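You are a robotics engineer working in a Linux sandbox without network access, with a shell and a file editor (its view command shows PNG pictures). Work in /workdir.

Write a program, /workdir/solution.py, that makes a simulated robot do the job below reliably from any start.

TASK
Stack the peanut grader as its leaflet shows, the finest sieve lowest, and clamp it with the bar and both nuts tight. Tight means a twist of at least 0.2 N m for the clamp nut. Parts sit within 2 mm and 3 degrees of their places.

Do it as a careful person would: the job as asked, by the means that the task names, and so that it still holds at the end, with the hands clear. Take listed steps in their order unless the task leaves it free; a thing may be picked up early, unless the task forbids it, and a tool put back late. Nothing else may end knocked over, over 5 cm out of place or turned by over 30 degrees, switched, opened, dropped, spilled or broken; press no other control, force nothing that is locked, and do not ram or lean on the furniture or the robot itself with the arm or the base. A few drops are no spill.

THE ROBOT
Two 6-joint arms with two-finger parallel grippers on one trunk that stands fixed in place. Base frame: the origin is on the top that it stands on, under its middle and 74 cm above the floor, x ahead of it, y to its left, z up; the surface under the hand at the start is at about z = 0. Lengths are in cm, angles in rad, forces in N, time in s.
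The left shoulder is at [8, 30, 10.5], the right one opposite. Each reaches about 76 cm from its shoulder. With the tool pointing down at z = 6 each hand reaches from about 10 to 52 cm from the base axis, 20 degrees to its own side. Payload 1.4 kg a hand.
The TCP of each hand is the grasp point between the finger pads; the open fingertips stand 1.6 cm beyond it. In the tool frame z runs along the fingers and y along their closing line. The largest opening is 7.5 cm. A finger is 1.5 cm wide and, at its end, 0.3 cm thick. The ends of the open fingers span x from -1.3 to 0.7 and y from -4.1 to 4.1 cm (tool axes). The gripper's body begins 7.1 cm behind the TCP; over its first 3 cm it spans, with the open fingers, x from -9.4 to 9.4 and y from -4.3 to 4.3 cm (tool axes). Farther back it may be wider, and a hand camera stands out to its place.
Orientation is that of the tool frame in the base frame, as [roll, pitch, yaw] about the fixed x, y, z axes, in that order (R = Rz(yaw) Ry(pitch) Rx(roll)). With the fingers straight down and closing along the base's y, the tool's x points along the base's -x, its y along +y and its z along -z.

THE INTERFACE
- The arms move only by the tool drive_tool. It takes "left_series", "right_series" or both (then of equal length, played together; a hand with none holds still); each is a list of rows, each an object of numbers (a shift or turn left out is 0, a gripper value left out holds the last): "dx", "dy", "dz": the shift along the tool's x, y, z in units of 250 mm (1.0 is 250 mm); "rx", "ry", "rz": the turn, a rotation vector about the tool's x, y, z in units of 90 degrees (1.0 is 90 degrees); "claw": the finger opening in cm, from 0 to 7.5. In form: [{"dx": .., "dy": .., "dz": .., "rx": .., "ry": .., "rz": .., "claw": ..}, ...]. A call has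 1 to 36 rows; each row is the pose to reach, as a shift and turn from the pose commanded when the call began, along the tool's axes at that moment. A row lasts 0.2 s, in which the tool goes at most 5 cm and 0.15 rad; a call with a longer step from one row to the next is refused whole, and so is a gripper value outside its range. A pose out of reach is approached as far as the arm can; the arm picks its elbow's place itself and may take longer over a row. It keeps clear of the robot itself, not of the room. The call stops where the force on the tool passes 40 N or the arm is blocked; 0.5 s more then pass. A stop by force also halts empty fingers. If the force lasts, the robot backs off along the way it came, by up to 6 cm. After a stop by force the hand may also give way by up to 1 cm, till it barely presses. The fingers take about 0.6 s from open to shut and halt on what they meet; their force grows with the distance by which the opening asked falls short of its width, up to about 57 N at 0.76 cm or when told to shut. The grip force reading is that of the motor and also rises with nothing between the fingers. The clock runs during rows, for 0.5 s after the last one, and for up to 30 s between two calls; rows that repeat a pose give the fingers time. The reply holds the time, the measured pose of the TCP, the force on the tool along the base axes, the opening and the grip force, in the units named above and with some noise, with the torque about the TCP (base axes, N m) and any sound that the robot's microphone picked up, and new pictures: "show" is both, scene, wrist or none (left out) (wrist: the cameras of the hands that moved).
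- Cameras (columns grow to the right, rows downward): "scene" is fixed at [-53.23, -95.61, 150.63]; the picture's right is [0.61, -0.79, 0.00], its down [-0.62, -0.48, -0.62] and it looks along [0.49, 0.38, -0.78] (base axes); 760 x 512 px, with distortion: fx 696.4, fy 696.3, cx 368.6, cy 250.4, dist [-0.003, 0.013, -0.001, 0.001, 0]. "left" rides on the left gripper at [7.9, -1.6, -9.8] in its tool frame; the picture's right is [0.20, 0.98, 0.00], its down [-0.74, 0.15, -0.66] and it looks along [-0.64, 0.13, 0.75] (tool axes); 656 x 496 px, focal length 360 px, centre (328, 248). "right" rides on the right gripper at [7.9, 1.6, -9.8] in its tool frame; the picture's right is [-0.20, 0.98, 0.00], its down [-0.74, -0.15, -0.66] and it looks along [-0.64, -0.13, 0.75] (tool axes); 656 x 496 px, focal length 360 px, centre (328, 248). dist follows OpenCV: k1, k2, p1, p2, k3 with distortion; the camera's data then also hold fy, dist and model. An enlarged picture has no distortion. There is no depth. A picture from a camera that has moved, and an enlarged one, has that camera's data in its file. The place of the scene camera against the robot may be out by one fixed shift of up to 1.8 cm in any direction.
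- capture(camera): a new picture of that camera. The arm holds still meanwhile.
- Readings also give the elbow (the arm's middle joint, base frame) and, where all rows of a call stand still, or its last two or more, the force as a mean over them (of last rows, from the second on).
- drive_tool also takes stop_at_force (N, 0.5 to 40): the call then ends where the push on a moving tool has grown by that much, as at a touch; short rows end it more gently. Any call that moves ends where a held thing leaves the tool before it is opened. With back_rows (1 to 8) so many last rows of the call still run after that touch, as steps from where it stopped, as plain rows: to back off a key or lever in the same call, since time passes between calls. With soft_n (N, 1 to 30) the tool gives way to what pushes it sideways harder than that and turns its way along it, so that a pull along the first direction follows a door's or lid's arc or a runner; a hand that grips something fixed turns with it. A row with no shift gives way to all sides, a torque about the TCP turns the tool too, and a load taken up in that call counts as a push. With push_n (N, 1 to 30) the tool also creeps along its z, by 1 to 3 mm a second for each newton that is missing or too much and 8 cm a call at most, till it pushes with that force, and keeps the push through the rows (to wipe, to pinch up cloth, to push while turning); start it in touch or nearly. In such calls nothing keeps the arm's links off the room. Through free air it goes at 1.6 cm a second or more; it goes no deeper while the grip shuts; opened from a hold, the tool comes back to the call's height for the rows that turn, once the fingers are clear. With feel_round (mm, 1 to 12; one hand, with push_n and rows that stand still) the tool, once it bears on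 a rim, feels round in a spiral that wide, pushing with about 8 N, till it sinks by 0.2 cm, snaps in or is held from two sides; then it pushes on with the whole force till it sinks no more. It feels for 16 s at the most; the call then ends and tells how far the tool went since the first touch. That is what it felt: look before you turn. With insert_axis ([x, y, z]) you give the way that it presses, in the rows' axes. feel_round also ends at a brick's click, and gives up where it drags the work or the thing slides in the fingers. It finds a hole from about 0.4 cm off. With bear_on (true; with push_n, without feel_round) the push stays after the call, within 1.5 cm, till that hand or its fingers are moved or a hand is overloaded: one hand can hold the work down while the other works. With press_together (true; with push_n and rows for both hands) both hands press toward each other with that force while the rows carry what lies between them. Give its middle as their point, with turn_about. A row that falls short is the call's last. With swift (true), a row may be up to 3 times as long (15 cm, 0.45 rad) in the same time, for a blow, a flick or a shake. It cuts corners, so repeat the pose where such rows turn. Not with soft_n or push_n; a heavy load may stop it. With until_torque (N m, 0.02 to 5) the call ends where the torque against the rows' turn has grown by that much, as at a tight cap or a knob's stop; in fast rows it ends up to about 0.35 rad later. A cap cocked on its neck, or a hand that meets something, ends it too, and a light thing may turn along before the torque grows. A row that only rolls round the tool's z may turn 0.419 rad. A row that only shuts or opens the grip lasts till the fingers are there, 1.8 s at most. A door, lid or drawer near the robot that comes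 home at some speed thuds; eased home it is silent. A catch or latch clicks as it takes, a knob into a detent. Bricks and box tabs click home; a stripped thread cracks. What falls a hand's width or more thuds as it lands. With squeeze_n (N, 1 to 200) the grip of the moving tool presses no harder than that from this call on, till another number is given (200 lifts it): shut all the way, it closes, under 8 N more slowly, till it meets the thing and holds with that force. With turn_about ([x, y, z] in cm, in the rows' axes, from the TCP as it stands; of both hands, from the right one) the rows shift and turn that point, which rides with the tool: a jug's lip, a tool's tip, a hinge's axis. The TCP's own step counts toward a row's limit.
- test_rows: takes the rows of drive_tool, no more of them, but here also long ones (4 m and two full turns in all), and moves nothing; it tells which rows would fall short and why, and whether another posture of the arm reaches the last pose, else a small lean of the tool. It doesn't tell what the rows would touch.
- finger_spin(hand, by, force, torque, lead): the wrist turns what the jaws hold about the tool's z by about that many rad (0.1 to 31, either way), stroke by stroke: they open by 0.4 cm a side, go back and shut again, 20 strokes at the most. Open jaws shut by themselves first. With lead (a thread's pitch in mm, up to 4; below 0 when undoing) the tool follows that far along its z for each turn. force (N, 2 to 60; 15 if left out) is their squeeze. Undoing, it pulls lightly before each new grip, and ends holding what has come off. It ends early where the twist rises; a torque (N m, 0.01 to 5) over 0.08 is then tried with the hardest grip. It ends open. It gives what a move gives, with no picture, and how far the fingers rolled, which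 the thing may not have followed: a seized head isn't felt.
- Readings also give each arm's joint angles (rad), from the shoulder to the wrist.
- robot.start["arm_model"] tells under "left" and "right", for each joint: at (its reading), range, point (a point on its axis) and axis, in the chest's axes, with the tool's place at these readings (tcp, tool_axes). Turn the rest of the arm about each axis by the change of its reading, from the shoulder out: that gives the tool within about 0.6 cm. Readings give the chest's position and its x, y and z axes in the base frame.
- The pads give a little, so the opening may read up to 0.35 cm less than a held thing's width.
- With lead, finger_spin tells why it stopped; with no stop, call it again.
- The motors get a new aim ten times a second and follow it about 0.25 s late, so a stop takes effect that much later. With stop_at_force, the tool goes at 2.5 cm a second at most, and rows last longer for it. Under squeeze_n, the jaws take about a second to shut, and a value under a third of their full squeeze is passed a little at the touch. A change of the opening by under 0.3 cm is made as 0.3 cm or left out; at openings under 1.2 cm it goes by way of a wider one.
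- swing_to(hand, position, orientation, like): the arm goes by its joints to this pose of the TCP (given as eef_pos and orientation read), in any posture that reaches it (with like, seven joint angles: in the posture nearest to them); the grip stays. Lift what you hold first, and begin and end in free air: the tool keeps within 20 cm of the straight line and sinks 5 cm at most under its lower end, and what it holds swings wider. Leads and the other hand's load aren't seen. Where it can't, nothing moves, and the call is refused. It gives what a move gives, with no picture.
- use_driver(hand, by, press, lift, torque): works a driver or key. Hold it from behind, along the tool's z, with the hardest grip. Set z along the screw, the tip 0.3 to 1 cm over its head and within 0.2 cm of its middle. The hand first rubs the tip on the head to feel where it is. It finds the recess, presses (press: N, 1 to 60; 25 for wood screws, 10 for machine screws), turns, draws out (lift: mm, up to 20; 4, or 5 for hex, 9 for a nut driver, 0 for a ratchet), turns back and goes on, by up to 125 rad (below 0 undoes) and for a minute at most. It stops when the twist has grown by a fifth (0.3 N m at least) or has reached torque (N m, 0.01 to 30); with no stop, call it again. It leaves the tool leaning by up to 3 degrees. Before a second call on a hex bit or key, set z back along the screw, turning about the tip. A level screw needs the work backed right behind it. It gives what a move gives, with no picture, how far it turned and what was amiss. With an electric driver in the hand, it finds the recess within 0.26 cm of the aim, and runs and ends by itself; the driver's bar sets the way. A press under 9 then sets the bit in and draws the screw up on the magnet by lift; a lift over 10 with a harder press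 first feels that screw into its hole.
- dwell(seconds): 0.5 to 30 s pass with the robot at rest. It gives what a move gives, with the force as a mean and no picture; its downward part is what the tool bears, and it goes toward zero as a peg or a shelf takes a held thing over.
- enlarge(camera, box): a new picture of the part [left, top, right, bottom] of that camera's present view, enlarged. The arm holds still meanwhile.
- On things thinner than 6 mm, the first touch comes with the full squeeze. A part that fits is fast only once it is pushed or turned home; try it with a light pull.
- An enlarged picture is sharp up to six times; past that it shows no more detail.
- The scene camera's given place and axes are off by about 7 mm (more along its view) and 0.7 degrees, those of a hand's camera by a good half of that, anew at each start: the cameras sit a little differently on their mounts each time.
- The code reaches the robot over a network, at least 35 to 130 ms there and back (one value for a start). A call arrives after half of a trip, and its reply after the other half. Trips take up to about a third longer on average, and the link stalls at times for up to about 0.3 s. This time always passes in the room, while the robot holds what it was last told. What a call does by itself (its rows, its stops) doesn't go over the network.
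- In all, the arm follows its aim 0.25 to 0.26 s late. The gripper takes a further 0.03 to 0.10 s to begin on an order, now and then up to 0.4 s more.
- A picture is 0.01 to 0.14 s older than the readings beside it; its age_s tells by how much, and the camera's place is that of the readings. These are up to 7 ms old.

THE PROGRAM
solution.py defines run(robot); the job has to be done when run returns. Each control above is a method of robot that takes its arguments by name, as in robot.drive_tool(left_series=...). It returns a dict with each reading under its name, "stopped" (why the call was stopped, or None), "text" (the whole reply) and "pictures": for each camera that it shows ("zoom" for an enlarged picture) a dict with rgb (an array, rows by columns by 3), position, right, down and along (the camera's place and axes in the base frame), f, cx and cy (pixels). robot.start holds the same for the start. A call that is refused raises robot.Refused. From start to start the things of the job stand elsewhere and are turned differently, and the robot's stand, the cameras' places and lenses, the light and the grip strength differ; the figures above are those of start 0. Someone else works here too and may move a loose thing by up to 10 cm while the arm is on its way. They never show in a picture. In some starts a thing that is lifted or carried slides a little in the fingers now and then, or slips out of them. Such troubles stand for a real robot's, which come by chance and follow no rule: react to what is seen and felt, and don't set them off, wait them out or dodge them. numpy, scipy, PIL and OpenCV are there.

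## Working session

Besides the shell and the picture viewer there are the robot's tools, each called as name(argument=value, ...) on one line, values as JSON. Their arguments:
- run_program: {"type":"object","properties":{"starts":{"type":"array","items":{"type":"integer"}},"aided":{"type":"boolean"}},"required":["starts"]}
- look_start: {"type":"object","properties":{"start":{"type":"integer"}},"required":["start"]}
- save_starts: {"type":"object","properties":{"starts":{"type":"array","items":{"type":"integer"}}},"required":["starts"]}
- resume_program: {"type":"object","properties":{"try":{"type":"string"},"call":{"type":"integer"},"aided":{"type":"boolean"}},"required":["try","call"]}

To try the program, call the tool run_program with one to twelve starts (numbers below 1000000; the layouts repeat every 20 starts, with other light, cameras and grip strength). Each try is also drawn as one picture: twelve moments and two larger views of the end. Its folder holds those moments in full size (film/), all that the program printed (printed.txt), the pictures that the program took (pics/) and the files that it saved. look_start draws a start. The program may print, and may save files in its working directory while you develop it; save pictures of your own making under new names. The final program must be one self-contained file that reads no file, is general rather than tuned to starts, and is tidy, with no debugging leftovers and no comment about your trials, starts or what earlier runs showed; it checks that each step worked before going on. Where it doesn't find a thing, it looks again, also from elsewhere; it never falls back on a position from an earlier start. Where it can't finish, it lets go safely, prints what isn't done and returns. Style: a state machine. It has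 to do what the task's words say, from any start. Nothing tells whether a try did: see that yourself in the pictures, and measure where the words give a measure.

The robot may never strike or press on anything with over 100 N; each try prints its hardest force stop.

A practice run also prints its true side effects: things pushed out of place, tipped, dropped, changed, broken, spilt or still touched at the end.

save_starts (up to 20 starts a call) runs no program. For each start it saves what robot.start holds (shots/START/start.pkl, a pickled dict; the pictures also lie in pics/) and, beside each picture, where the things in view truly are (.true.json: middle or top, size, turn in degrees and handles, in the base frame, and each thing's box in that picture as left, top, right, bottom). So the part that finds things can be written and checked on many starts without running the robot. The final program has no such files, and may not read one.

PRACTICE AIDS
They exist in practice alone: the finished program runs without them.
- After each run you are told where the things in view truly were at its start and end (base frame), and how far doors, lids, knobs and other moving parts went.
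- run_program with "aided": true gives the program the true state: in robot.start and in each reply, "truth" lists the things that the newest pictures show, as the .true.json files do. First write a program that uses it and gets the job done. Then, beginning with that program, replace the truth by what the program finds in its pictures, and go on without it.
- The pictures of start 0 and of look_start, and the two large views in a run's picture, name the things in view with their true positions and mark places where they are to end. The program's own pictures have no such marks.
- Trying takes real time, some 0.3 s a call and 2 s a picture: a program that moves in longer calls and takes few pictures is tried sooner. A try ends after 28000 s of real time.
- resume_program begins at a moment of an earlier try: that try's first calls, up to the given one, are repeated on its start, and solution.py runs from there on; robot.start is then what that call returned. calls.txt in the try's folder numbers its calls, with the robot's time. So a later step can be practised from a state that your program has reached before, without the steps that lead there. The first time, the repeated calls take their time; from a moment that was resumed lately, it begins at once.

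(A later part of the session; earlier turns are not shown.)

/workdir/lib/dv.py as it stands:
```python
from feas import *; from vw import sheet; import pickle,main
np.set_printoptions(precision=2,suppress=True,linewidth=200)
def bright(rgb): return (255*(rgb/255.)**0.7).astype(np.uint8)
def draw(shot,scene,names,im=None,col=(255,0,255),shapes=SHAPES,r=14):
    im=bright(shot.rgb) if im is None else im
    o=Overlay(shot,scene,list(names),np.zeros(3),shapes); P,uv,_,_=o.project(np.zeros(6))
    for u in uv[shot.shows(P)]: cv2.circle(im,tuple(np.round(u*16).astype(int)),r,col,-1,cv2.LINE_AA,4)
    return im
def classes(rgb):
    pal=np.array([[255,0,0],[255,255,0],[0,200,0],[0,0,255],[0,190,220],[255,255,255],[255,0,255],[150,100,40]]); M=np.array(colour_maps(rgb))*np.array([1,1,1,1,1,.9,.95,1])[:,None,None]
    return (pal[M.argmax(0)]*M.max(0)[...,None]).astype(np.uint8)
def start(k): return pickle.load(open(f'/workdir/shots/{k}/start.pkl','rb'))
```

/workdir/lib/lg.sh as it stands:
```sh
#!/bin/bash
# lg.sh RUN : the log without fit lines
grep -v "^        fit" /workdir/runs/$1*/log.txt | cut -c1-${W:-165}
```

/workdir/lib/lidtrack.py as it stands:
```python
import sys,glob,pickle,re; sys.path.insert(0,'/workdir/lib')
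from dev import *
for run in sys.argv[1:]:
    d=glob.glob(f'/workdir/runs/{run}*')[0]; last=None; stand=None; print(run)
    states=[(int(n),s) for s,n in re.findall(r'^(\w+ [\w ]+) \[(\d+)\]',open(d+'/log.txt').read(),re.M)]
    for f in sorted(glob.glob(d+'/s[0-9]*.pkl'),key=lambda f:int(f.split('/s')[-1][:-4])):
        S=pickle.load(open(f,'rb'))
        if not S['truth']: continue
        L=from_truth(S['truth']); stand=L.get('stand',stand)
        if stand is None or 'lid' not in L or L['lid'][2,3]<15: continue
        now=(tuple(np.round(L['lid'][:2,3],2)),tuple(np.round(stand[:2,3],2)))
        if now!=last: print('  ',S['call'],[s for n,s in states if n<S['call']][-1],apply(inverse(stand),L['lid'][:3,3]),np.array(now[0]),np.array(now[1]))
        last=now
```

```bash
cd /workdir; cut -c1-170 runs/042_start109/log.txt | awk '/^calibrate/{f=1} f' | head -150
```

```text
calibrate None [21] t=48 cpu=13 real=59
        fit 72 s10 stand ev 1.53 cl 2.07 m 0.78 seen 0.86 step [-0.09  0.11 -0.17] [0.07 0.05 0.07]
        fit 73 s11 stand ev 1.53 cl 1.85 m 0.82 seen 0.70 step [-0.25  0.61 -0.19] [-0.44 -0.13  0.24]
        fit 74 s12 stand ev 1.52 cl 1.94 m 0.79 seen 0.77 step [-0.39  0.04  0.24] [-0.72 -0.01  0.13]
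        fit 75 s13 stand ev 1.49 cl 2.01 m 0.80 seen 0.84 step [-0.06 -0.09 -0.01] [-0.15  0.23 -0.01]
        fit 76 s14 stand ev -0.15 cl 0.23 m 0.20 seen 0.70 step [-4.08 -0.42 -2.89] [ 0.72  5.35 -4.15]
        fit 77 s14 stand ev -0.07 cl 0.34 m 0.25 seen 0.69 step [-6.08 -1.78 -0.79] [ 3.32  4.81 -6.29]
        fit 78 s14 stand ev -0.15 cl 0.23 m 0.22 seen 0.64 step [-5.51 -1.55 -1.39] [ 0.31  2.08 -3.1 ]
        fit 79 s14 stand ev -0.15 cl 0.28 m 0.23 seen 0.66 step [-0.33 -0.18  0.43] [ 0.35  3.03 -4.47]
        fit 80 s14 stand ev 0.78 cl 0.84 m 0.27 seen 0.99 step [ 0.22  0.49 -1.36] [0.95 6.02 2.17]
        fit 81 s14 stand ev 0.77 cl 0.86 m 0.30 seen 0.98 step [-0.17  0.    0.04] [0.56 0.93 0.75]
        fit 82 s14 stand ev 0.55 cl 0.49 m 0.21 seen 0.84 step [0.73 1.28 1.2 ] [-0.92  0.51  3.5 ]
        fit 83 s14 stand ev 0.59 cl 0.48 m 0.20 seen 0.79 step [-0.03  0.26  0.07] [-0.78 -0.9   3.21]
        fit 84 s14 stand ev 0.74 cl 0.77 m 0.27 seen 1.00 step [ 1.92  0.94 -1.84] [-4.83  4.95  1.51]
        fit 85 s14 stand ev 0.73 cl 0.79 m 0.28 seen 1.00 step [ 0.17  0.09 -0.16] [-0.75  0.53 -0.2 ]
        fit 86 s14 stand ev 0.39 cl 0.61 m 0.29 seen 0.78 step [2.05 0.89 2.59] [3.27 3.54 5.58]
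        fit 87 s14 stand ev 0.39 cl 0.64 m 0.32 seen 0.77 step [-0.05  0.07  0.06] [0.5  0.26 0.79]
        fit 88 s15 stand ev -0.31 cl -0.02 m 0.12 seen 0.77 step [ 3.32 -0.18  0.9 ] [-1.05 -2.53  2.8 ]
        fit 89 s15 stand ev -0.10 cl 0.21 m 0.20 seen 0.59 step [-7.8  -4.05  0.94] [-1.26  5.03 -5.48]
        fit 90 s15 stand ev -0.15 cl 0.20 m 0.19 seen 0.69 step [-4.27 -3.45 -2.47] [-0.35 -2.78 -9.58]
        fit 91 s15 stand ev -0.18 cl 0.20 m 0.21 seen 0.70 step [ 0.53  0.17 -0.13] [ 0.38 -1.34 -0.53]
        fit 92 s15 stand ev 0.78 cl 0.74 m 0.31 seen 0.73 step [-1.3  -0.75  1.99] [ 0.25 -1.13  5.09]
        fit 93 s15 stand ev 0.77 cl 0.79 m 0.35 seen 0.72 step [-0.15 -0.06  0.29] [ 0.71 -0.95  0.01]
        fit 94 s15 stand ev 0.49 cl 0.66 m 0.28 seen 0.89 step [-0.42 -0.36 -1.42] [ 3.73  3.53 -2.5 ]
        fit 95 s15 stand ev 0.50 cl 0.63 m 0.25 seen 0.89 step [-0.19  0.19 -0.07] [-0.09  0.26 -2.37]
        fit 96 s15 stand ev 0.59 cl 0.65 m 0.28 seen 0.86 step [0.22 1.57 0.8 ] [ 4.23  2.59 -1.88]
        fit 97 s15 stand ev 0.58 cl 0.65 m 0.28 seen 0.87 step [ 0.06  0.02 -0.03] [ 0.08  0.53 -1.07]
        fit 98 s15 stand ev 0.45 cl 0.66 m 0.26 seen 0.92 step [2.53 1.16 0.67] [ 4.41  0.15 -3.15]
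        fit 99 s15 stand ev 0.42 cl 0.65 m 0.27 seen 0.86 step [ 0.22 -0.02  0.28] [ 0.76  0.29 -1.69]
        fit 100 s16 stand ev -0.21 cl 0.22 m 0.19 seen 0.80 step [-3.14 -0.27 -1.77] [ 1.18  3.51 -2.85]
        fit 101 s16 stand ev -0.03 cl 0.43 m 0.25 seen 0.75 step [-6.93 -2.66  1.27] [ 7.5   3.44 -5.36]
        fit 102 s16 stand ev -0.11 cl 0.34 m 0.22 seen 0.82 step [-4.11 -2.09 -1.78] [  3.68  -2.09 -10.05]
        fit 103 s16 stand ev -0.09 cl 0.36 m 0.22 seen 0.82 step [-0.4  -0.1   0.05] [ 0.67  0.65 -2.42]
        fit 104 s16 stand ev 0.77 cl 0.77 m 0.27 seen 0.97 step [ 1.64  1.07 -1.29] [-4.9   4.18 -0.42]
        fit 105 s16 stand ev 0.79 cl 0.79 m 0.28 seen 0.95 step [ 0.16  0.02 -0.17] [-0.09  0.73  0.31]
        fit 106 s16 stand ev 0.70 cl 0.69 m 0.26 seen 0.88 step [ 0.66  1.05 -1.33] [-1.66  4.38 -2.06]
        fit 107 s16 stand ev 0.70 cl 0.74 m 0.29 seen 0.88 step [-0.08  0.22 -0.08] [-0.26  1.11 -0.41]
        fit 108 s16 stand ev 0.52 cl 0.69 m 0.30 seen 0.83 step [-0.37 -0.54  0.27] [4.62 2.47 3.29]
        fit 109 s16 stand ev 0.56 cl 0.66 m 0.29 seen 0.76 step [-0.01 -0.16  0.02] [ 0.93 -0.16  2.12]
        fit 110 s16 stand ev 0.87 cl 0.77 m 0.27 seen 0.80 step [-0.13  1.57  2.8 ] [-1.19 -3.75  5.8 ]
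        fit 111 s16 stand ev 1.00 cl 0.84 m 0.28 seen 0.84 step [-0.55 -0.19 -0.18] [ 0.88 -4.07  1.96]
        fit 112 s17 stand ev -0.19 cl 0.22 m 0.19 seen 0.81 step [-1.96 -1.23 -2.09] [ 2.06  4.04 -3.69]
        fit 113 s17 stand ev -0.14 cl 0.43 m 0.33 seen 0.66 step [-6.24 -4.13  0.8 ] [ 5.27  1.91 -7.72]
        fit 114 s17 stand ev -0.20 cl 0.29 m 0.22 seen 0.82 step [-3.21 -2.76 -1.26] [-5.54 -2.29 -8.55]
        fit 115 s17 stand ev -0.17 cl 0.29 m 0.20 seen 0.81 step [-0.47 -0.23  0.24] [ 0.55 -0.42 -0.89]
        fit 116 s17 stand ev 0.76 cl 0.78 m 0.28 seen 0.91 step [-0.35  0.03 -0.74] [-1.58  3.32  1.33]
        fit 117 s17 stand ev 0.77 cl 0.81 m 0.30 seen 0.91 step [-0.12 -0.03  0.03] [-0.12  0.42 -0.12]
        fit 118 s17 stand ev 0.88 cl 0.81 m 0.27 seen 0.90 step [1.33 1.34 1.81] [-2.61 -6.19  1.9 ]
        fit 119 s17 stand ev 0.89 cl 0.79 m 0.24 seen 0.91 step [ 0.01 -0.07  0.29] [ 0.42 -1.86  1.14]
        fit 120 s17 stand ev 0.76 cl 0.82 m 0.31 seen 0.91 step [-0.3   0.9  -0.79] [ 1.23  3.17 -0.74]
        fit 121 s17 stand ev 0.76 cl 0.85 m 0.34 seen 0.91 step [ 0.07  0.1  -0.15] [0.94 0.92 1.01]
        fit 122 s17 stand ev 0.89 cl 0.89 m 0.30 seen 0.92 step [ 1.59  1.19 -0.83] [-7.72  5.91  4.64]
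        fit 123 s17 stand ev 0.93 cl 0.90 m 0.30 seen 0.92 step [-0.17 -0.05  0.06] [-0.32  0.46 -0.42]
        fit 124 s18 stand ev -0.17 cl 0.30 m 0.19 seen 0.89 step [-2.8  -0.74 -1.64] [-1.3   1.78 -1.73]
        fit 125 s18 stand ev -0.20 cl 0.31 m 0.20 seen 0.90 step [-1.91 -0.8  -2.15] [-1.97  2.01 -0.48]
        fit 126 s18 stand ev -0.10 cl 0.40 m 0.25 seen 0.83 step [-4.24 -2.92 -0.38] [ 0.36 -2.22  6.4 ]
        fit 127 s18 stand ev -0.09 cl 0.41 m 0.26 seen 0.82 step [-0.18 -0.22  0.26] [0.99 0.96 3.42]
        fit 128 s18 stand ev 0.80 cl 0.81 m 0.31 seen 0.81 step [-0.42  1.79 -0.21] [ -1.29   2.42 -10.05]
        fit 129 s18 stand ev 0.82 cl 0.80 m 0.29 seen 0.81 step [-0.05  0.09 -0.03] [-0.82  0.47 -1.17]
        fit 130 s18 stand ev 0.85 cl 0.88 m 0.34 seen 0.83 step [0.23 2.36 0.05] [-6.91  2.73  4.68]
        fit 131 s18 stand ev 0.85 cl 0.93 m 0.38 seen 0.82 step [ 0.05  0.24 -0.13] [-1.2   0.32 -1.18]
        fit 132 s18 stand ev 0.83 cl 0.84 m 0.32 seen 0.81 step [1.03 1.48 0.12] [-3.22  3.83  1.42]
        fit 133 s18 stand ev 0.85 cl 0.87 m 0.33 seen 0.82 step [-0.1   0.17 -0.1 ] [-1.62  1.17 -1.58]
        fit 134 s18 stand ev 0.52 cl 0.59 m 0.29 seen 0.76 step [ 1.81  1.27 -0.71] [-4.24  1.38  6.02]
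        fit 135 s18 stand ev 0.59 cl 0.64 m 0.28 seen 0.76 step [ 0.27  0.27 -0.14] [-1.1   0.45  0.75]
        fit 136 s19 stand ev -0.27 cl 0.17 m 0.19 seen 0.81 step [-0.58 -0.34 -0.3 ] [-0.73  0.7  -0.23]
        fit 137 s19 stand ev -0.20 cl 0.31 m 0.23 seen 0.76 step [-2.57 -2.77 -1.7 ] [-1.73  1.87 -2.37]
        fit 138 s19 stand ev -0.15 cl 0.31 m 0.23 seen 0.76 step [-2.88 -2.78 -1.54] [ 1.35  1.31 -0.96]
        fit 139 s19 stand ev -0.13 cl 0.35 m 0.25 seen 0.74 step [-0.24  0.    0.23] [-1.29 -0.72  2.69]
        fit 140 s19 stand ev 0.65 cl 0.87 m 0.37 seen 0.84 step [-1.   -0.45 -0.35] [-1.05 -1.65  2.4 ]
        fit 141 s19 stand ev 0.65 cl 0.85 m 0.35 seen 0.84 step [-0.02 -0.04  0.02] [-0.09 -0.05  0.01]
        fit 142 s19 stand ev 0.82 cl 0.94 m 0.36 seen 0.91 step [-0.07  1.66 -0.44] [-7.33  3.16  2.72]
        fit 143 s19 stand ev 0.84 cl 0.94 m 0.34 seen 0.92 step [-0.12  0.12 -0.07] [-1.17  1.17 -1.3 ]
        fit 144 s19 stand ev 0.62 cl 0.76 m 0.33 seen 0.86 step [-0.66  1.08 -1.4 ] [-5.9   2.35 -2.78]
        fit 145 s19 stand ev 0.62 cl 0.76 m 0.32 seen 0.86 step [ 0.06 -0.02 -0.28] [-1.54  1.16 -0.98]
        fit 146 s19 stand ev 0.62 cl 0.62 m 0.25 seen 0.78 step [ 0.01  0.07 -1.19] [-4.15  1.52 -1.37]
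        fit 147 s19 stand ev 0.64 cl 0.67 m 0.29 seen 0.77 step [ 0.03 -0.09  0.05] [-0.9   0.34 -0.54]
        fit 148 s20 stand ev -0.24 cl 0.13 m 0.18 seen 0.72 step [-4.42 -0.57 -2.14] [ 1.74  4.95 -4.6 ]
        fit 149 s20 stand ev -0.15 cl 0.25 m 0.20 seen 0.70 step [-6.59 -2.22 -0.08] [ 3.21  5.94 -4.1 ]
        fit 150 s20 stand ev -0.13 cl 0.28 m 0.24 seen 0.65 step [-4.97 -2.35 -1.87] [-2.31 -2.27 -2.43]
        fit 151 s20 stand ev -0.14 cl 0.28 m 0.24 seen 0.65 step [-0.09 -0.05  0.07] [-0.02 -0.06  0.51]
        fit 152 s20 stand ev 0.73 cl 0.71 m 0.28 seen 0.85 step [-0.12 -0.73 -0.65] [-3.28  5.06 -1.3 ]
        fit 153 s20 stand ev 0.78 cl 0.81 m 0.31 seen 0.86 step [-0.24 -0.02 -0.11] [-1.18  2.41 -0.98]
        fit 154 s20 stand ev 0.58 cl 0.71 m 0.26 seen 0.90 step [-0.33 -0.22 -1.26] [ 2.82  1.64 -4.32]
        fit 155 s20 stand ev 0.59 cl 0.70 m 0.26 seen 0.89 step [ 0.07 -0.14  0.06] [-0.81  0.59  1.04]
        fit 156 s20 stand ev 0.85 cl 0.75 m 0.27 seen 0.79 step [-0.63  1.57  1.9 ] [0.78 0.95 2.75]
        fit 157 s20 stand ev 0.85 cl 0.81 m 0.31 seen 0.79 step [-0.23 -0.    0.14] [1.64 0.36 2.14]
        fit 158 s20 stand ev 0.88 cl 0.78 m 0.29 seen 0.78 step [2.21 1.11 2.12] [0.15 0.41 9.92]
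        fit 159 s20 stand ev 0.84 cl 0.77 m 0.29 seen 0.79 step [-0.31  0.21  0.24] [1.12 0.61 0.6 ]
        fit 160 s21 stand ev -0.25 cl 0.14 m 0.18 seen 0.76 step [-2.52 -0.59 -2.02] [ 0.75  4.27 -2.76]
        fit 161 s21 stand ev -0.11 cl 0.36 m 0.29 seen 0.66 step [-6.3  -3.48  0.53] [ 2.21  2.42 -6.4 ]
        fit 162 s21 stand ev -0.13 cl 0.26 m 0.21 seen 0.70 step [-4.23 -2.2  -1.16] [-2.39  0.8  -3.4 ]
        fit 163 s21 stand ev -0.17 cl 0.27 m 0.24 seen 0.70 step [-0.22 -0.56  0.25] [-0.41 -0.01 -2.52]
        fit 164 s21 stand ev 0.58 cl 0.77 m 0.28 seen 0.98 step [-1.49  0.15 -0.28] [ 2.56  3.84 -2.73]
        fit 165 s21 stand ev 0.76 cl 0.85 m 0.30 seen 0.98 step [0.4  0.03 0.24] [-2.81  4.56  3.79]
        fit 166 s21 stand ev 0.66 cl 0.85 m 0.30 seen 0.98 step [-1.59 -0.79 -1.14] [ 4.42  1.25 -5.43]
        fit 167 s21 stand ev 0.66 cl 0.84 m 0.30 seen 0.98 step [ 0.15  0.19 -0.13] [ 0.7  -0.48 -0.21]
        fit 168 s21 stand ev 0.79 cl 0.65 m 0.25 seen 0.78 step [-0.6   1.57  1.83] [-1.2  -1.78 -0.27]
        fit 169 s21 stand ev 0.76 cl 0.66 m 0.27 seen 0.78 step [ 0.45 -0.15  0.1 ] [-0.67 -0.73 -0.5 ]
        fit 170 s21 stand ev 0.67 cl 0.82 m 0.28 seen 0.98 step [-0.66  0.43 -0.34] [3.53 1.94 0.77]
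        fit 171 s21 stand ev 0.65 cl 0.83 m 0.30 seen 0.98 step [-0.18 -0.13  0.13] [ 0.51 -0.11  0.33]
        fit 172 s22 stand ev -0.23 cl 0.15 m 0.18 seen 0.68 step [-4.72 -1.13 -1.53] [ 1.7   5.07 -4.74]
        fit 173 s22 stand ev -0.15 cl 0.30 m 0.26 seen 0.68 step [-5.77 -2.29 -0.73] [ 0.78  3.94 -3.29]
        fit 174 s22 stand ev -0.09 cl 0.37 m 0.27 seen 0.70 step [-5.45 -2.33 -1.37] [ 1.53 -2.14  1.85]
        fit 175 s22 stand ev -0.08 cl 0.39 m 0.28 seen 0.69 step [-0.35 -0.27  0.34] [-0.03 -0.11  1.34]
        fit 176 s22 stand ev 0.76 cl 0.81 m 0.30 seen 0.91 step [-0.44 -0.79 -0.57] [-2.32  5.32 -1.07]
        fit 177 s22 stand ev 0.76 cl 0.87 m 0.34 seen 0.91 step [-0.11  0.01 -0.11] [-0.79  1.62 -0.31]
        fit 178 s22 stand ev 0.57 cl 0.72 m 0.28 seen 0.91 step [-0.51 -0.34 -1.03] [ 1.18  2.68 -4.06]
        fit 179 s22 stand ev 0.58 cl 0.75 m 0.29 seen 0.88 step [-0.14  0.17 -0.15] [ 0.39 -0.32 -2.03]
        fit 180 s22 stand ev 0.42 cl 0.52 m 0.26 seen 0.73 step [0.77 1.85 1.44] [1.55 1.97 1.05]
        fit 181 s22 stand ev 0.39 cl 0.53 m 0.27 seen 0.74 step [-0.03  0.09  0.01] [ 0.45  0.5  -0.52]
        fit 182 s22 stand ev 0.42 cl 0.53 m 0.26 seen 0.78 step [1.48 1.12 0.65] [ 1.49  2.24 -2.06]
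        fit 183 s22 stand ev 0.40 cl 0.50 m 0.25 seen 0.78 step [-0.01  0.04  0.03] [ 0.19  0.12 -0.37]
  TROUBLE the right camera does not find the stand
recover None [49] t=123 cpu=27 real=125
calibrate None [49] t=123 cpu=27 real=125
        fit 184 s23 stand ev 1.66 cl 2.11 m 0.79 seen 0.85 step [-0.06 -0.04 -0.07] [ 0.15  0.3  -0.27]
        fit 185 s24 stand ev 1.68 cl 2.31 m 0.79 seen 0.97 step [-0.09 -0.06 -0.09] [-0.06  0.28 -0.08]
        fit 186 s25 stand ev 1.45 cl 1.72 m 0.75 seen 0.67 step [0.14 0.11 0.05] [ 0.02 -0.2   0.14]
        fit 187 s26 stand ev 1.48 cl 1.82 m 0.75 seen 0.74 step [-0.04  0.13 -0.01] [-0.08 -0.07  0.02]
        fit 188 s27 stand ev -0.23 cl 0.16 m 0.17 seen 0.80 step [-4.59 -1.05 -2.29] [ 1.28  5.94 -5.04]
        fit 189 s27 stand ev -0.15 cl 0.28 m 0.21 seen 0.75 step [-7.01 -2.71  0.33] [ 2.65  3.67 -6.82]
        fit 190 s27 stand ev -0.14 cl 0.30 m 0.22 seen 0.76 step [-5.71 -2.37 -1.44] [ 0.01 -1.46 -3.58]
        fit 191 s27 stand ev -0.13 cl 0.27 m 0.19 seen 0.76 step [-0.4  -0.2   0.25] [ 1.2   0.83 -1.93]
        fit 192 s27 stand ev 0.81 cl 0.82 m 0.36 seen 0.68 step [-0.66  0.64  1.72] [ 6.54 -3.42 10.88]
        fit 193 s27 stand ev 0.87 cl 0.91 m 0.40 seen 0.68 step [-0.06  0.21  0.34] [ 3.   -1.52  1.41]
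        fit 194 s27 stand ev 0.67 cl 0.62 m 0.28 seen 0.71 step [ 0.08  0.53 -0.76] [-0.48  6.    2.43]
        fit 195 s27 stand ev 0.68 cl 0.66 m 0.31 seen 0.70 step [-0.11  0.1  -0.28] [-0.83  2.7  -0.49]
        fit 196 s27 stand ev 0.63 cl 0.60 m 0.25 seen 0.87 step [-0.14  1.11  0.14] [-5.08  0.7   5.22]
        fit 197 s27 stand ev 0.64 cl 0.61 m 0.25 seen 0.87 step [ 0.04 -0.02 -0.07] [-0.47  0.26 -0.34]
        fit 198 s27 stand ev 0.46 cl 0.50 m 0.23 seen 0.68 step [-0.02  0.29 -0.68] [ 1.99  1.51 -3.79]
        fit 199 s27 stand ev 0.47 cl 0.52 m 0.24 seen 0.69 step [-0.12 -0.16 -0.12] [ 1.08 -0.03  1.38]
        fit 200 s28 stand ev -0.37 cl -0.02 m 0.12 seen 0.83 step [-2.3  -0.17 -1.73] [ 1.32  3.53 -3.19]
        fit 201 s28 stand ev -0.12 cl 0.27 m 0.23 seen 0.62 step [-6.79 -3.87 -0.66] [ 3.07  8.54 -8.32]
        fit 202 s28 stand ev -0.23 cl 0.18 m 0.18 seen 0.79 step [-2.33 -3.77 -1.89] [-1.84  2.82  3.17]
        fit 203 s28 stand ev -0.17 cl 0.24 m 0.21 seen 0.75 step [-1.76  0.55 -1.44] [ 0.41  0.83 -1.  ]
        fit 204 s28 stand ev 0.91 cl 1.00 m 0.35 seen 0.92 step [-2.13  0.11  2.39] [6.95 1.4  2.42]
        fit 205 s28 stand ev 0.94 cl 1.07 m 0.39 seen 0.91 step [-0.27 -0.11  0.51] [ 1.13 -1.35  0.2 ]
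        fit 206 s28 stand ev 0.70 cl 0.64 m 0.24 seen 0.88 step [0.7  0.36 1.46] [-3.34 -1.78  9.43]
        fit 207 s28 stand ev 0.74 cl 0.70 m 0.27 seen 0.88 step [-0.07 -0.09  0.1 ] [-0.18 -0.3   0.42]
        fit 208 s28 stand ev 0.47 cl 0.61 m 0.25 seen 0.88 step [-0.42 -3.18 -2.3 ] [  2.37   0.41 -10.73]
        fit 209 s28 stand ev 0.49 cl 0.57 m 0.22 seen 0.89 step [-0.13  0.19 -0.08] [ 2.49  1.19 -1.07]
        fit 210 s28 stand ev 0.51 cl 0.67 m 0.24 seen 0.95 step [1.12 1.01 1.02] [ 1.34 -0.49  0.2 ]
        fit 211 s28 stand ev 0.53 cl 0.62 m 0.22 seen 0.96 step [-0.31 -0.15 -0.1 ] [-0.01 -1.46  1.36]
        fit 212 s29 stand ev -0.28 cl 0.13 m 0.16 seen 0.87 step [ 2.18 -0.54  2.66] [-0.95 -3.75  2.36]
        fit 213 s29 stand ev -0.06 cl 0.39 m 0.23 seen 0.80 step [-4.9  -3.97 -3.9 ] [ 0.44  9.46 -7.74]
        fit 214 s29 stand ev -0.15 cl 0.23 m 0.17 seen 0.78 step [-5.26 -3.77 -0.74] [-0.52 -1.73  5.35]
        fit 215 s29 stand ev -0.14 cl 0.27 m 0.18 seen 0.77 step [-0.51 -0.04  0.3 ] [ 2.09 -1.41  6.21]
        fit 216 s29 stand ev 0.97 cl 1.09 m 0.33 seen 1.00 step [-0.28 -0.97  0.26] [ 0.74 -4.33  3.81]
        fit 217 s29 stand ev 0.95 cl 1.07 m 0.33 seen 0.99 step [0.16 0.06 0.05] [1.04 0.39 0.26]
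```

View /workdir/runs/042_start109/film.png

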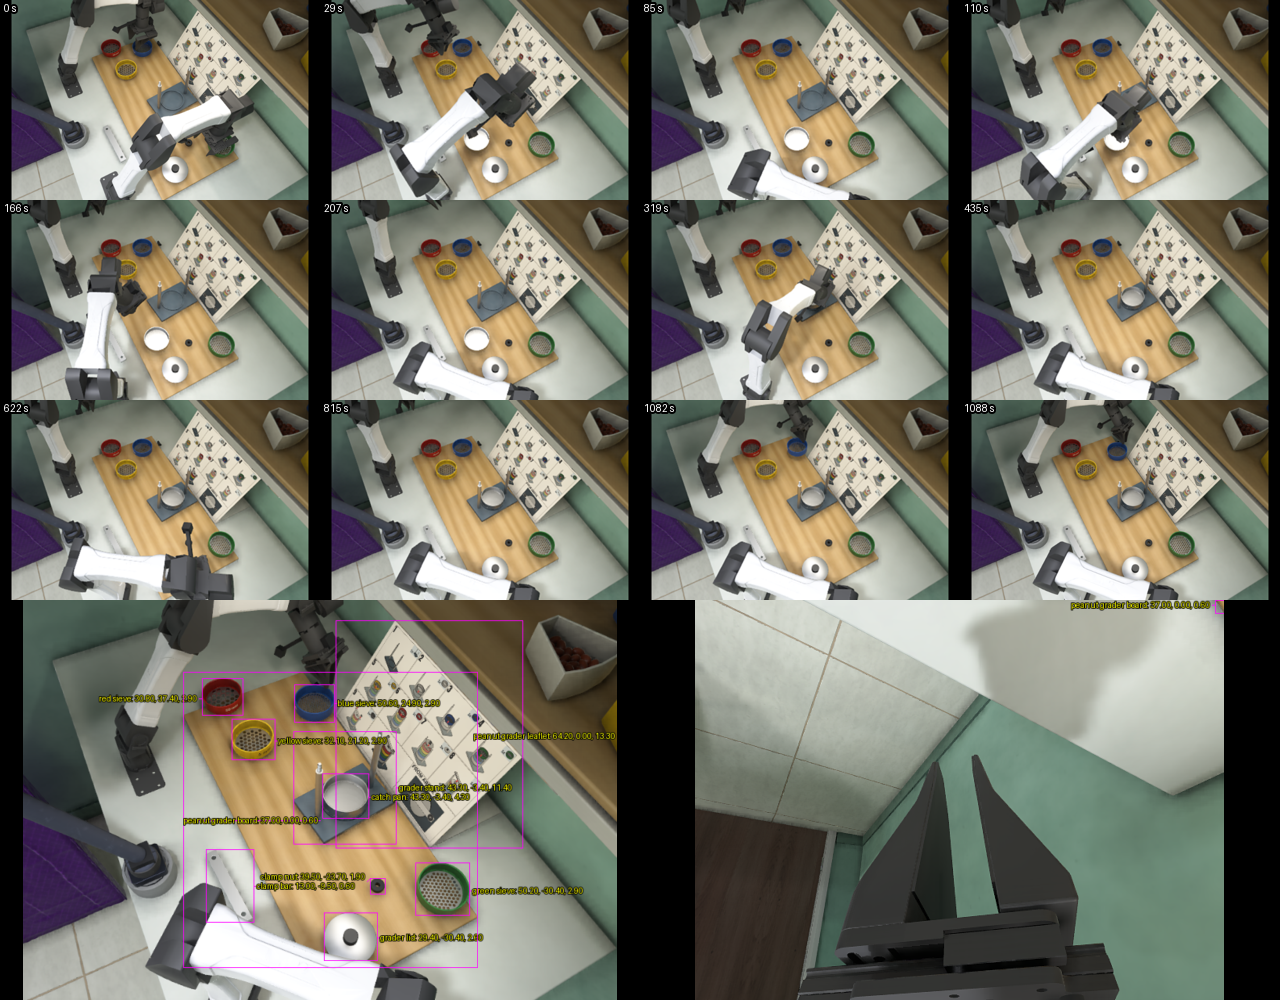

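```bash
cd /workdir; cut -c1-150 runs/042_start109/log.txt | awk '/^calibrate/{exit} {print}' | awk '!/^        fit/ || $10>0.4 || $2>=50'; W=250 lib/lg.sh 042_start109 | grep -A1 -E "^(take_stock|calibrate)" | head -20; cat lib/vf.py | head -40
```

```text
lift_hands None [0] t=0 cpu=1 real=0
        fit 0 s0 fingers ev 1.22 cl 2.62 m 0.94 seen 1.00 step [-0.32  0.    0.19] [-0.66  0.61  0.04]
        fit 1 s1 fingers ev 1.34 cl 2.79 m 0.97 seen 1.00 step [ 0.22 -0.13 -0.52] [-0.15 -0.25 -0.34]
survey None [6] t=12 cpu=1 real=10
        fit 2 s4 stand ev 1.73 cl 2.26 m 0.78 seen 0.94 step [-0.45  3.33  2.85] [-2.18 -3.99 -1.31]
        fit 3 s4 stand ev 1.72 cl 2.25 m 0.78 seen 0.94 step [-0.01  0.02  0.02] [ 0.   -0.02 -0.03]
        fit 4 s4 stand ev 1.72 cl 2.25 m 0.77 seen 0.94 step [-1.46  3.34  2.86] [-2.9  -3.47 20.95]
        fit 5 s4 stand ev 1.72 cl 2.25 m 0.78 seen 0.94 step [0.   0.01 0.01] [-0.03 -0.06  0.19]
        fit 6 s4 stand ev 1.73 cl 2.24 m 0.77 seen 0.94 step [-1.44  2.32  2.85] [ -1.35  -4.4  -23.55]
        fit 7 s4 stand ev 1.72 cl 2.25 m 0.78 seen 0.94 step [-0.01  0.03  0.02] [ 0.    0.01 -0.27]
        fit 14 s6 stand ev 1.58 cl 1.99 m 0.79 seen 0.80 step [-1.67  1.87  2.49] [-2.55 -3.44 -1.22]
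        fit 15 s6 stand ev 1.58 cl 1.99 m 0.80 seen 0.80 step [-0.03  0.03  0.04] [ 0.02  0.04 -0.06]
        fit 16 s6 stand ev 1.58 cl 1.99 m 0.80 seen 0.80 step [-1.63  1.83  2.45] [ -1.9   -3.99 -23.56]
        fit 17 s6 stand ev 1.58 cl 1.99 m 0.80 seen 0.80 step [-0.06  0.06  0.07] [ 0.08  0.1  -0.19]
        fit 20 s7 stand ev 1.08 cl 1.37 m 0.78 seen 0.57 step [-1.57 -0.09  2.53] [-4.2  -3.35 -8.85]
        fit 21 s7 stand ev 1.08 cl 1.37 m 0.78 seen 0.57 step [-0.02  0.    0.02] [-0.05 -0.05 -0.04]
        fit 22 s7 stand ev 1.08 cl 1.36 m 0.78 seen 0.57 step [-1.57  1.91  2.53] [-4.77 -2.47 13.56]
        fit 23 s7 stand ev 1.08 cl 1.37 m 0.78 seen 0.57 step [-0.03  0.01  0.02] [-0.06 -0.04  0.04]
        fit 38 s4 stand ev 1.73 cl 2.24 m 0.76 seen 0.94 step [-0.02  0.05  2.89] [-2.11 -3.93 -0.15]
        fit 39 s6 stand ev 1.58 cl 1.98 m 0.79 seen 0.79 step [-0.24 -0.16 -0.3 ] [-0.1   0.34  0.04]
        fit 40 s7 stand ev 1.08 cl 1.34 m 0.77 seen 0.56 step [-0.53 -0.56 -0.03] [-0.87 -0.   -0.03]
        fit 43 s9 stand ev 0.19 cl 0.18 m 0.95 seen 0.06 step [ 0.47  0.68 -0.19] [-0.11 -2.03 -2.88]
        fit 44 s9 stand ev 0.19 cl 0.18 m 1.00 seen 0.05 step [ 0.15  0.04 -0.06] [-0.13 -1.28 -0.42]
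        fit 45 s9 stand ev 0.20 cl 0.22 m 0.53 seen 0.13 step [-0.76 -0.65  0.91] [-1.33 -0.43 -3.88]
        fit 46 s9 stand ev 0.20 cl 0.21 m 0.56 seen 0.13 step [-0.01 -0.01  0.01] [ 0.06 -0.21 -0.08]
        fit 49 s9 stand ev 0.19 cl 0.18 m 0.95 seen 0.06 step [ 0.22 -0.67 -0.61] [-0.11 -2.12 -4.44]
        fit 50 s9 stand ev 0.20 cl 0.19 m 1.00 seen 0.06 step [ 0.14  0.03 -0.06] [-0.11 -1.25 -0.44]
        fit 51 s9 stand ev -0.01 cl 0.17 m 0.22 seen 0.44 step [-0.2   0.28 -0.22] [ 1.07  0.35 -0.09]
        fit 52 s9 stand ev -0.01 cl 0.16 m 0.20 seen 0.44 step [-0.05  0.05  0.05] [ 0.28 -0.24 -0.13]
        fit 53 s5 posts ev -1.00 cl -1.00 m 0.00 seen 0.00 step [-0.23  0.08 -0.15] [0.23 0.41 0.08]
        fit 54 s5 stand ev 0.15 cl 0.18 m 0.74 seen 0.07 step [0.44 0.74 0.33] [ 0.63 -0.11  0.13]
        fit 55 s5 stand ev 0.15 cl 0.18 m 0.78 seen 0.07 step [-0.02  0.09  0.07] [ 0.25 -0.12  0.08]
        fit 56 s5 stand ev 0.01 cl 0.31 m 0.28 seen 0.51 step [2.77 1.68 1.67] [-2.44  1.64  2.52]
        fit 57 s5 stand ev 0.02 cl 0.39 m 0.31 seen 0.55 step [0.28 0.13 1.24] [ 0.21 -0.79  0.26]
        fit 58 s5 stand ev 0.07 cl 0.30 m 0.26 seen 0.52 step [ 0.64 -0.31 -0.39] [-0.53 -1.7   3.92]
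        fit 59 s5 stand ev 0.09 cl 0.31 m 0.26 seen 0.52 step [ 0.43 -0.25 -0.51] [-0.63 -0.86  0.02]
        fit 60 s5 stand ev 0.20 cl 0.16 m 0.20 seen 0.26 step [ 0.2  -0.06 -0.16] [-0.31  1.35 -1.76]
        fit 61 s5 stand ev 0.19 cl 0.15 m 0.20 seen 0.26 step [ 0.01 -0.02 -0.06] [ 0.27  0.41 -0.25]
        fit 62 s5 stand ev 0.01 cl 0.58 m 0.34 seen 0.73 step [ 5.11  2.46 -0.42] [-8.03  1.45 -4.2 ]
        fit 63 s5 stand ev 0.02 cl 0.57 m 0.33 seen 0.73 step [ 0.11 -0.1  -0.12] [-0.47 -0.43 -0.56]
        fit 64 s8 posts ev 0.13 cl 0.30 m 0.56 seen 0.20 step [-5.3  -5.9  -7.11] [  0.98  10.5  -11.6 ]
        fit 65 s8 posts ev 0.36 cl 0.88 m 0.35 seen 1.00 step [ 18.12 -14.8    4.8 ] [  3.98  -6.76 -22.41]
        fit 66 s9 board ev 0.15 cl 0.24 m 0.34 seen 0.29 step [-1.35  1.91  0.25] [ 0.12 -0.07  1.87]
        fit 67 s8 board ev 0.30 cl 0.38 m 0.63 seen 0.21 step [ 2.04 -0.63  0.04] [-0.01  0.01  4.6 ]
        fit 68 s7 board ev 0.00 cl 0.12 m 0.19 seen 0.38 step [-0.75  0.07 -0.09] [-0.32 -0.04  0.48]
        fit 69 s6 board ev -0.01 cl 0.18 m 0.19 seen 0.44 step [-0.65  0.08  0.05] [-0.14 -0.05  0.3 ]
        fit 70 s5 board ev 0.25 cl 0.19 m 0.19 seen 0.19 step [-1.66  0.3   0.28] [-0.25 -0.14  0.4 ]
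        fit 71 s4 board ev -0.04 cl 0.06 m 0.15 seen 0.41 step [ 0.34 -0.04 -0.04] [ 0.04  0.02 -0.03]
   stand [-3.54 -2.93 -0.05] board [-0.2   1.04  0.  ] MISSING ['pan', 'blue', 'green', 'yellow', 'red', 'lid', 'bar', 'first nut', 'second nut']
calibrate None [21] t=48 cpu=13 real=59
  TROUBLE the right camera does not find the stand
--
calibrate None [49] t=123 cpu=27 real=125
take_stock None [77] t=191 cpu=39 real=209
   stand [ 1.22  3.38 -0.05] board [1.24 0.81 0.  ] red [-0.86 -4.76  0.14] pan [-11.59  -3.29  -0.25] first nut [-12.95  -5.54  -0.16] MISSING ['blue', 'green', 'yellow', 'lid', 'bar', 'second nut']
"""usage: vf.py RUN [-c] fit ids | sID ...   (-c: crop round the fit)"""
import sys,glob; sys.path.insert(0,'/workdir/lib')
from dv import *
def rundir(r):
    g=sorted(glob.glob(f'/workdir/runs/{r}*')); return g[-1]
def fits(d):
    out=[]; f=open(d+'/fits.pkl','rb')
    while True:
        try: out.append(pickle.load(f))
        except EOFError: return out
def load_shot(d,sid,cam):
    s=pickle.load(open(f'{d}/s{sid}.pkl','rb')); rgb=cv2.imdecode(s['jpg'],1)
    sh=Shot(dict(rgb=rgb,f=s['f'],cx=s['c'][0],cy=s['c'][1]),cam,s['gains']); sh.free=np.unpackbits(s['free'])[:rgb.shape[0]*rgb.shape[1]].reshape(rgb.shape[:2]); sh.meta=s; return sh
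def picture(d,F,i,crop=False,raw=False):
    sid,cam,scene,names,cov,frame,shapes,fit=F[i]; shapes=shapes or SHAPES; sh=load_shot(d,sid,cam)
    fr=scene[names[0]] if frame is None else frame; mv=nudged(fr,fit.step)@inverse(fr)
    after=scene|{n:mv@scene[n] for n in names}
    im=bright(sh.rgb); im=(im*(0.75+0.25*sh.free[...,None])).astype(np.uint8)
    if not raw:
        im=draw(sh,scene,names,im,(0,255,255),shapes,8); im=draw(sh,after,names,im,(255,0,255),shapes,12)
    if crop:
        uv=Overlay(sh,{n:after[n] for n in names},names,np.zeros(3),shapes).project(np.zeros(6))[1]
        uv=np.clip(uv,0,im.shape[1::-1]); c=(uv.min(0)+uv.max(0))/2; h=max(np.ptp(uv,axis=0).max()*0.7,40)
        k=250/h; im=cv2.warpAffine(im,np.array([[k,0,250-k*c[0]],[0,k,250-k*c[1]]]),(500,500),flags=cv2.INTER_CUBIC)
    return im,f'{i} s{sid} {names[0]} ev{fit.evidence:.2f} m{fit.matched:.2f} s{fit.seen:.2f}'
if __name__=='__main__':
    d=rundir(sys.argv[1]); F=fits(d); a=[x for x in sys.argv[2:] if not x.startswith('-')]; ims=[]; L=[]
    for x in a:
        if x[0]=='s': im,l=bright(load_shot(d,int(x[1:]),np.eye(4)).rgb),x
        else: im,l=picture(d,F,int(x),'-c' in sys.argv,'-r' in sys.argv)
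        ims.append(im); L.append(l)
    cols=min(len(ims),3 if '-c' in sys.argv or len(ims)>4 else 2); w=max(i.shape[1] for i in ims)*cols
    sheet(ims,'/workdir/view/a.png',cols,min(1,1600/w),L)
```

```bash
cd /workdir; python lib/lidtrack.py 042_start105 042_start112 2>&1 | cut -c1-200; for s in 105 112 113; do echo == $s; W=150 lib/lg.sh 042_start$s | grep -E "placed" | grep -v nut; done
```

```text
042_start105
   269 carry lid [  0.09 -11.56  18.25] [30.8  0.9] [42.2  2.8]
   271 carry lid [-0.2  -7.66 18.25] [34.6  1.8] [42.2  2.8]
   273 align lid [ 0.1  -0.02 16.85] [42.2  2.7] [42.2  2.8]
   280 align lid [ 0.11  0.08 16.15] [42.3  2.7] [42.2  2.8]
   292 align lid [ 0.02  0.1  16.35] [42.3  2.8] [42.2  2.8]
   294 lower lid [ 0.1  -0.02 15.15] [42.2  2.7] [42.2  2.8]
   301 centre lid [-0.02 -0.1  15.55] [42.1  2.8] [42.2  2.8]
   623 turn_nut second nut [-0.03 -0.2  15.15] [42.   2.8] [42.2  2.8]
   658 turn_nut second nut [-0.05 -0.3  15.15] [41.9  2.8] [42.2  2.8]
042_start112
   267 carry lid [ 0.31 11.6  18.35] [41.8 -4.8] [41.5  6.8]
   269 carry lid [-0.12  7.32 18.15] [42.  -0.5] [41.5  6.8]
   271 align lid [ 0.1  -0.01 16.85] [41.4  6.8] [41.5  6.8]
   278 align lid [ 0.09 -0.11 16.25] [41.4  6.9] [41.5  6.8]
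   280 lower lid [-0.01 -0.2  15.15] [41.5  7. ] [41.5  6.8]
   287 centre lid [ 0.1  -0.01 15.45] [41.4  6.8] [41.5  6.8]
   291 inspect lid [ 0.09 -0.11 15.15] [41.4  6.9] [41.5  6.8]
   447 turn_nut first nut [ 0.09 -0.2  15.15] [41.4  7. ] [41.5  6.8]
   510 turn_nut first nut [ 0.08 -0.3  15.15] [41.4  7.1] [41.5  6.8]
   635 start_nut second nut [ 0.09 -0.3  15.15] [41.6  7.3] [41.7  7. ]
   639 carry second nut [-0.01 -0.3  15.15] [41.7  7.3] [41.7  7. ]
   641 recover second nut [-0.1  -0.2  15.15] [41.8  7.2] [41.7  7. ]
   894 turn_nut second nut [-0.11 -0.3  15.15] [41.8  7.3] [41.7  7. ]
== 105
    placed [85] pan [0.16 0.02 1.38] tilt 0.3 TRUE [ 0.1  -0.02  1.35] tilt 0
    placed [128] blue [-0.05 -0.08  4.05] tilt 0.1 TRUE [-0.13 -0.18  4.15] tilt 0
    placed [169] green [-0.19  0.15  6.83] tilt 0.1 TRUE [-0.2   0.03  6.85] tilt 0
    placed [172] green [-0.14  0.11  6.83] tilt 0.2 TRUE [-0.2   0.03  6.85] tilt 0
    placed [193] green [0.03 0.   6.82] tilt 0.1 TRUE [-0.    0.    6.85] tilt 0
    placed [225] yellow [-0.08  0.1   9.61] tilt 0.4 TRUE [-0.1   0.02  9.65] tilt 0
    placed [256] red [ 0.04  0.15 12.32] tilt 0.0 TRUE [-0.    0.   12.35] tilt 0
    placed [305] lid [-0.01 -0.07 15.03] tilt 0.3 TRUE [-0.02 -0.1  15.15] tilt 0
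    placed [369] bar [ 0.13  0.08 17.87] tilt 0.3 TRUE [-0.1   0.02 17.95] tilt 0
== 112
    placed [88] pan [0.07 0.02 1.35] tilt 0.1 TRUE [0.   0.   1.35] tilt 0
    placed [117] blue [-0.1   0.06  4.1 ] tilt 0.1 TRUE [ 0.1  -0.01  4.15] tilt 0
    placed [158] green [-0.05 -0.09  6.79] tilt 0.3 TRUE [-0.09  0.11  6.85] tilt 0
    placed [186] yellow [0.19 0.11 9.64] tilt 0.4 TRUE [-0.2  -0.09  9.65] tilt 0
    placed [189] yellow [0.14 0.07 9.67] tilt 0.0 TRUE [-0.2  -0.09  9.65] tilt 0
    placed [216] yellow [ 0.03 -0.05  9.57] tilt 0.2 TRUE [0.01 0.1  9.65] tilt 0
    placed [254] red [ 0.1   0.06 12.34] tilt 0.2 TRUE [-0.11 -0.09 12.35] tilt 0
    placed [291] lid [-0.07  0.11 15.05] tilt 0.6 TRUE [ 0.09 -0.11 15.15] tilt 0
    placed [334] bar [ 0.02 -0.03 17.96] tilt 0.4 TRUE [ 0.    0.   17.95] tilt 0
== 113
    placed [98] pan [0.05 0.03 1.38] tilt 0.4 TRUE [0.   0.   1.35] tilt 0
    placed [135] blue [-0.1   0.04  4.14] tilt 0.4 TRUE [-0.1  -0.01  4.15] tilt 0
    placed [174] green [0.07 0.06 6.86] tilt 0.1 TRUE [0.   0.   6.85] tilt 0
    placed [217] yellow [ 0.13 -0.09  9.72] tilt 0.2 TRUE [ 0.12 -0.19  9.65] tilt 0
    placed [249] red [ 0.18 -0.14 12.34] tilt 0.2 TRUE [ 0.11 -0.09 12.35] tilt 0
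    placed [252] red [ 0.2  -0.05 12.31] tilt 0.1 TRUE [ 0.11 -0.09 12.35] tilt 0
    placed [284] red [-0.11 -0.17 12.27] tilt 0.1 TRUE [-0.29 -0.13 12.35] tilt 0
    placed [287] red [-0.22 -0.06 12.34] tilt 0.2 TRUE [-0.29 -0.13 12.35] tilt 0
    placed [353] red [-0.04  0.09 12.32] tilt 0.2 TRUE [-0.21  0.08 12.35] tilt 0
    placed [380] lid [-0.14 -0.12 15.11] tilt 0.4 TRUE [-0.1  -0.01 15.15] tilt 0
    placed [383] lid [-0.09 -0.03 15.07] tilt 0.3 TRUE [-0.1  -0.01 15.15] tilt 0
    placed [438] bar [ 0.2  -0.06 17.93] tilt 0.5 TRUE [ 0.    0.   17.95] tilt 0
```

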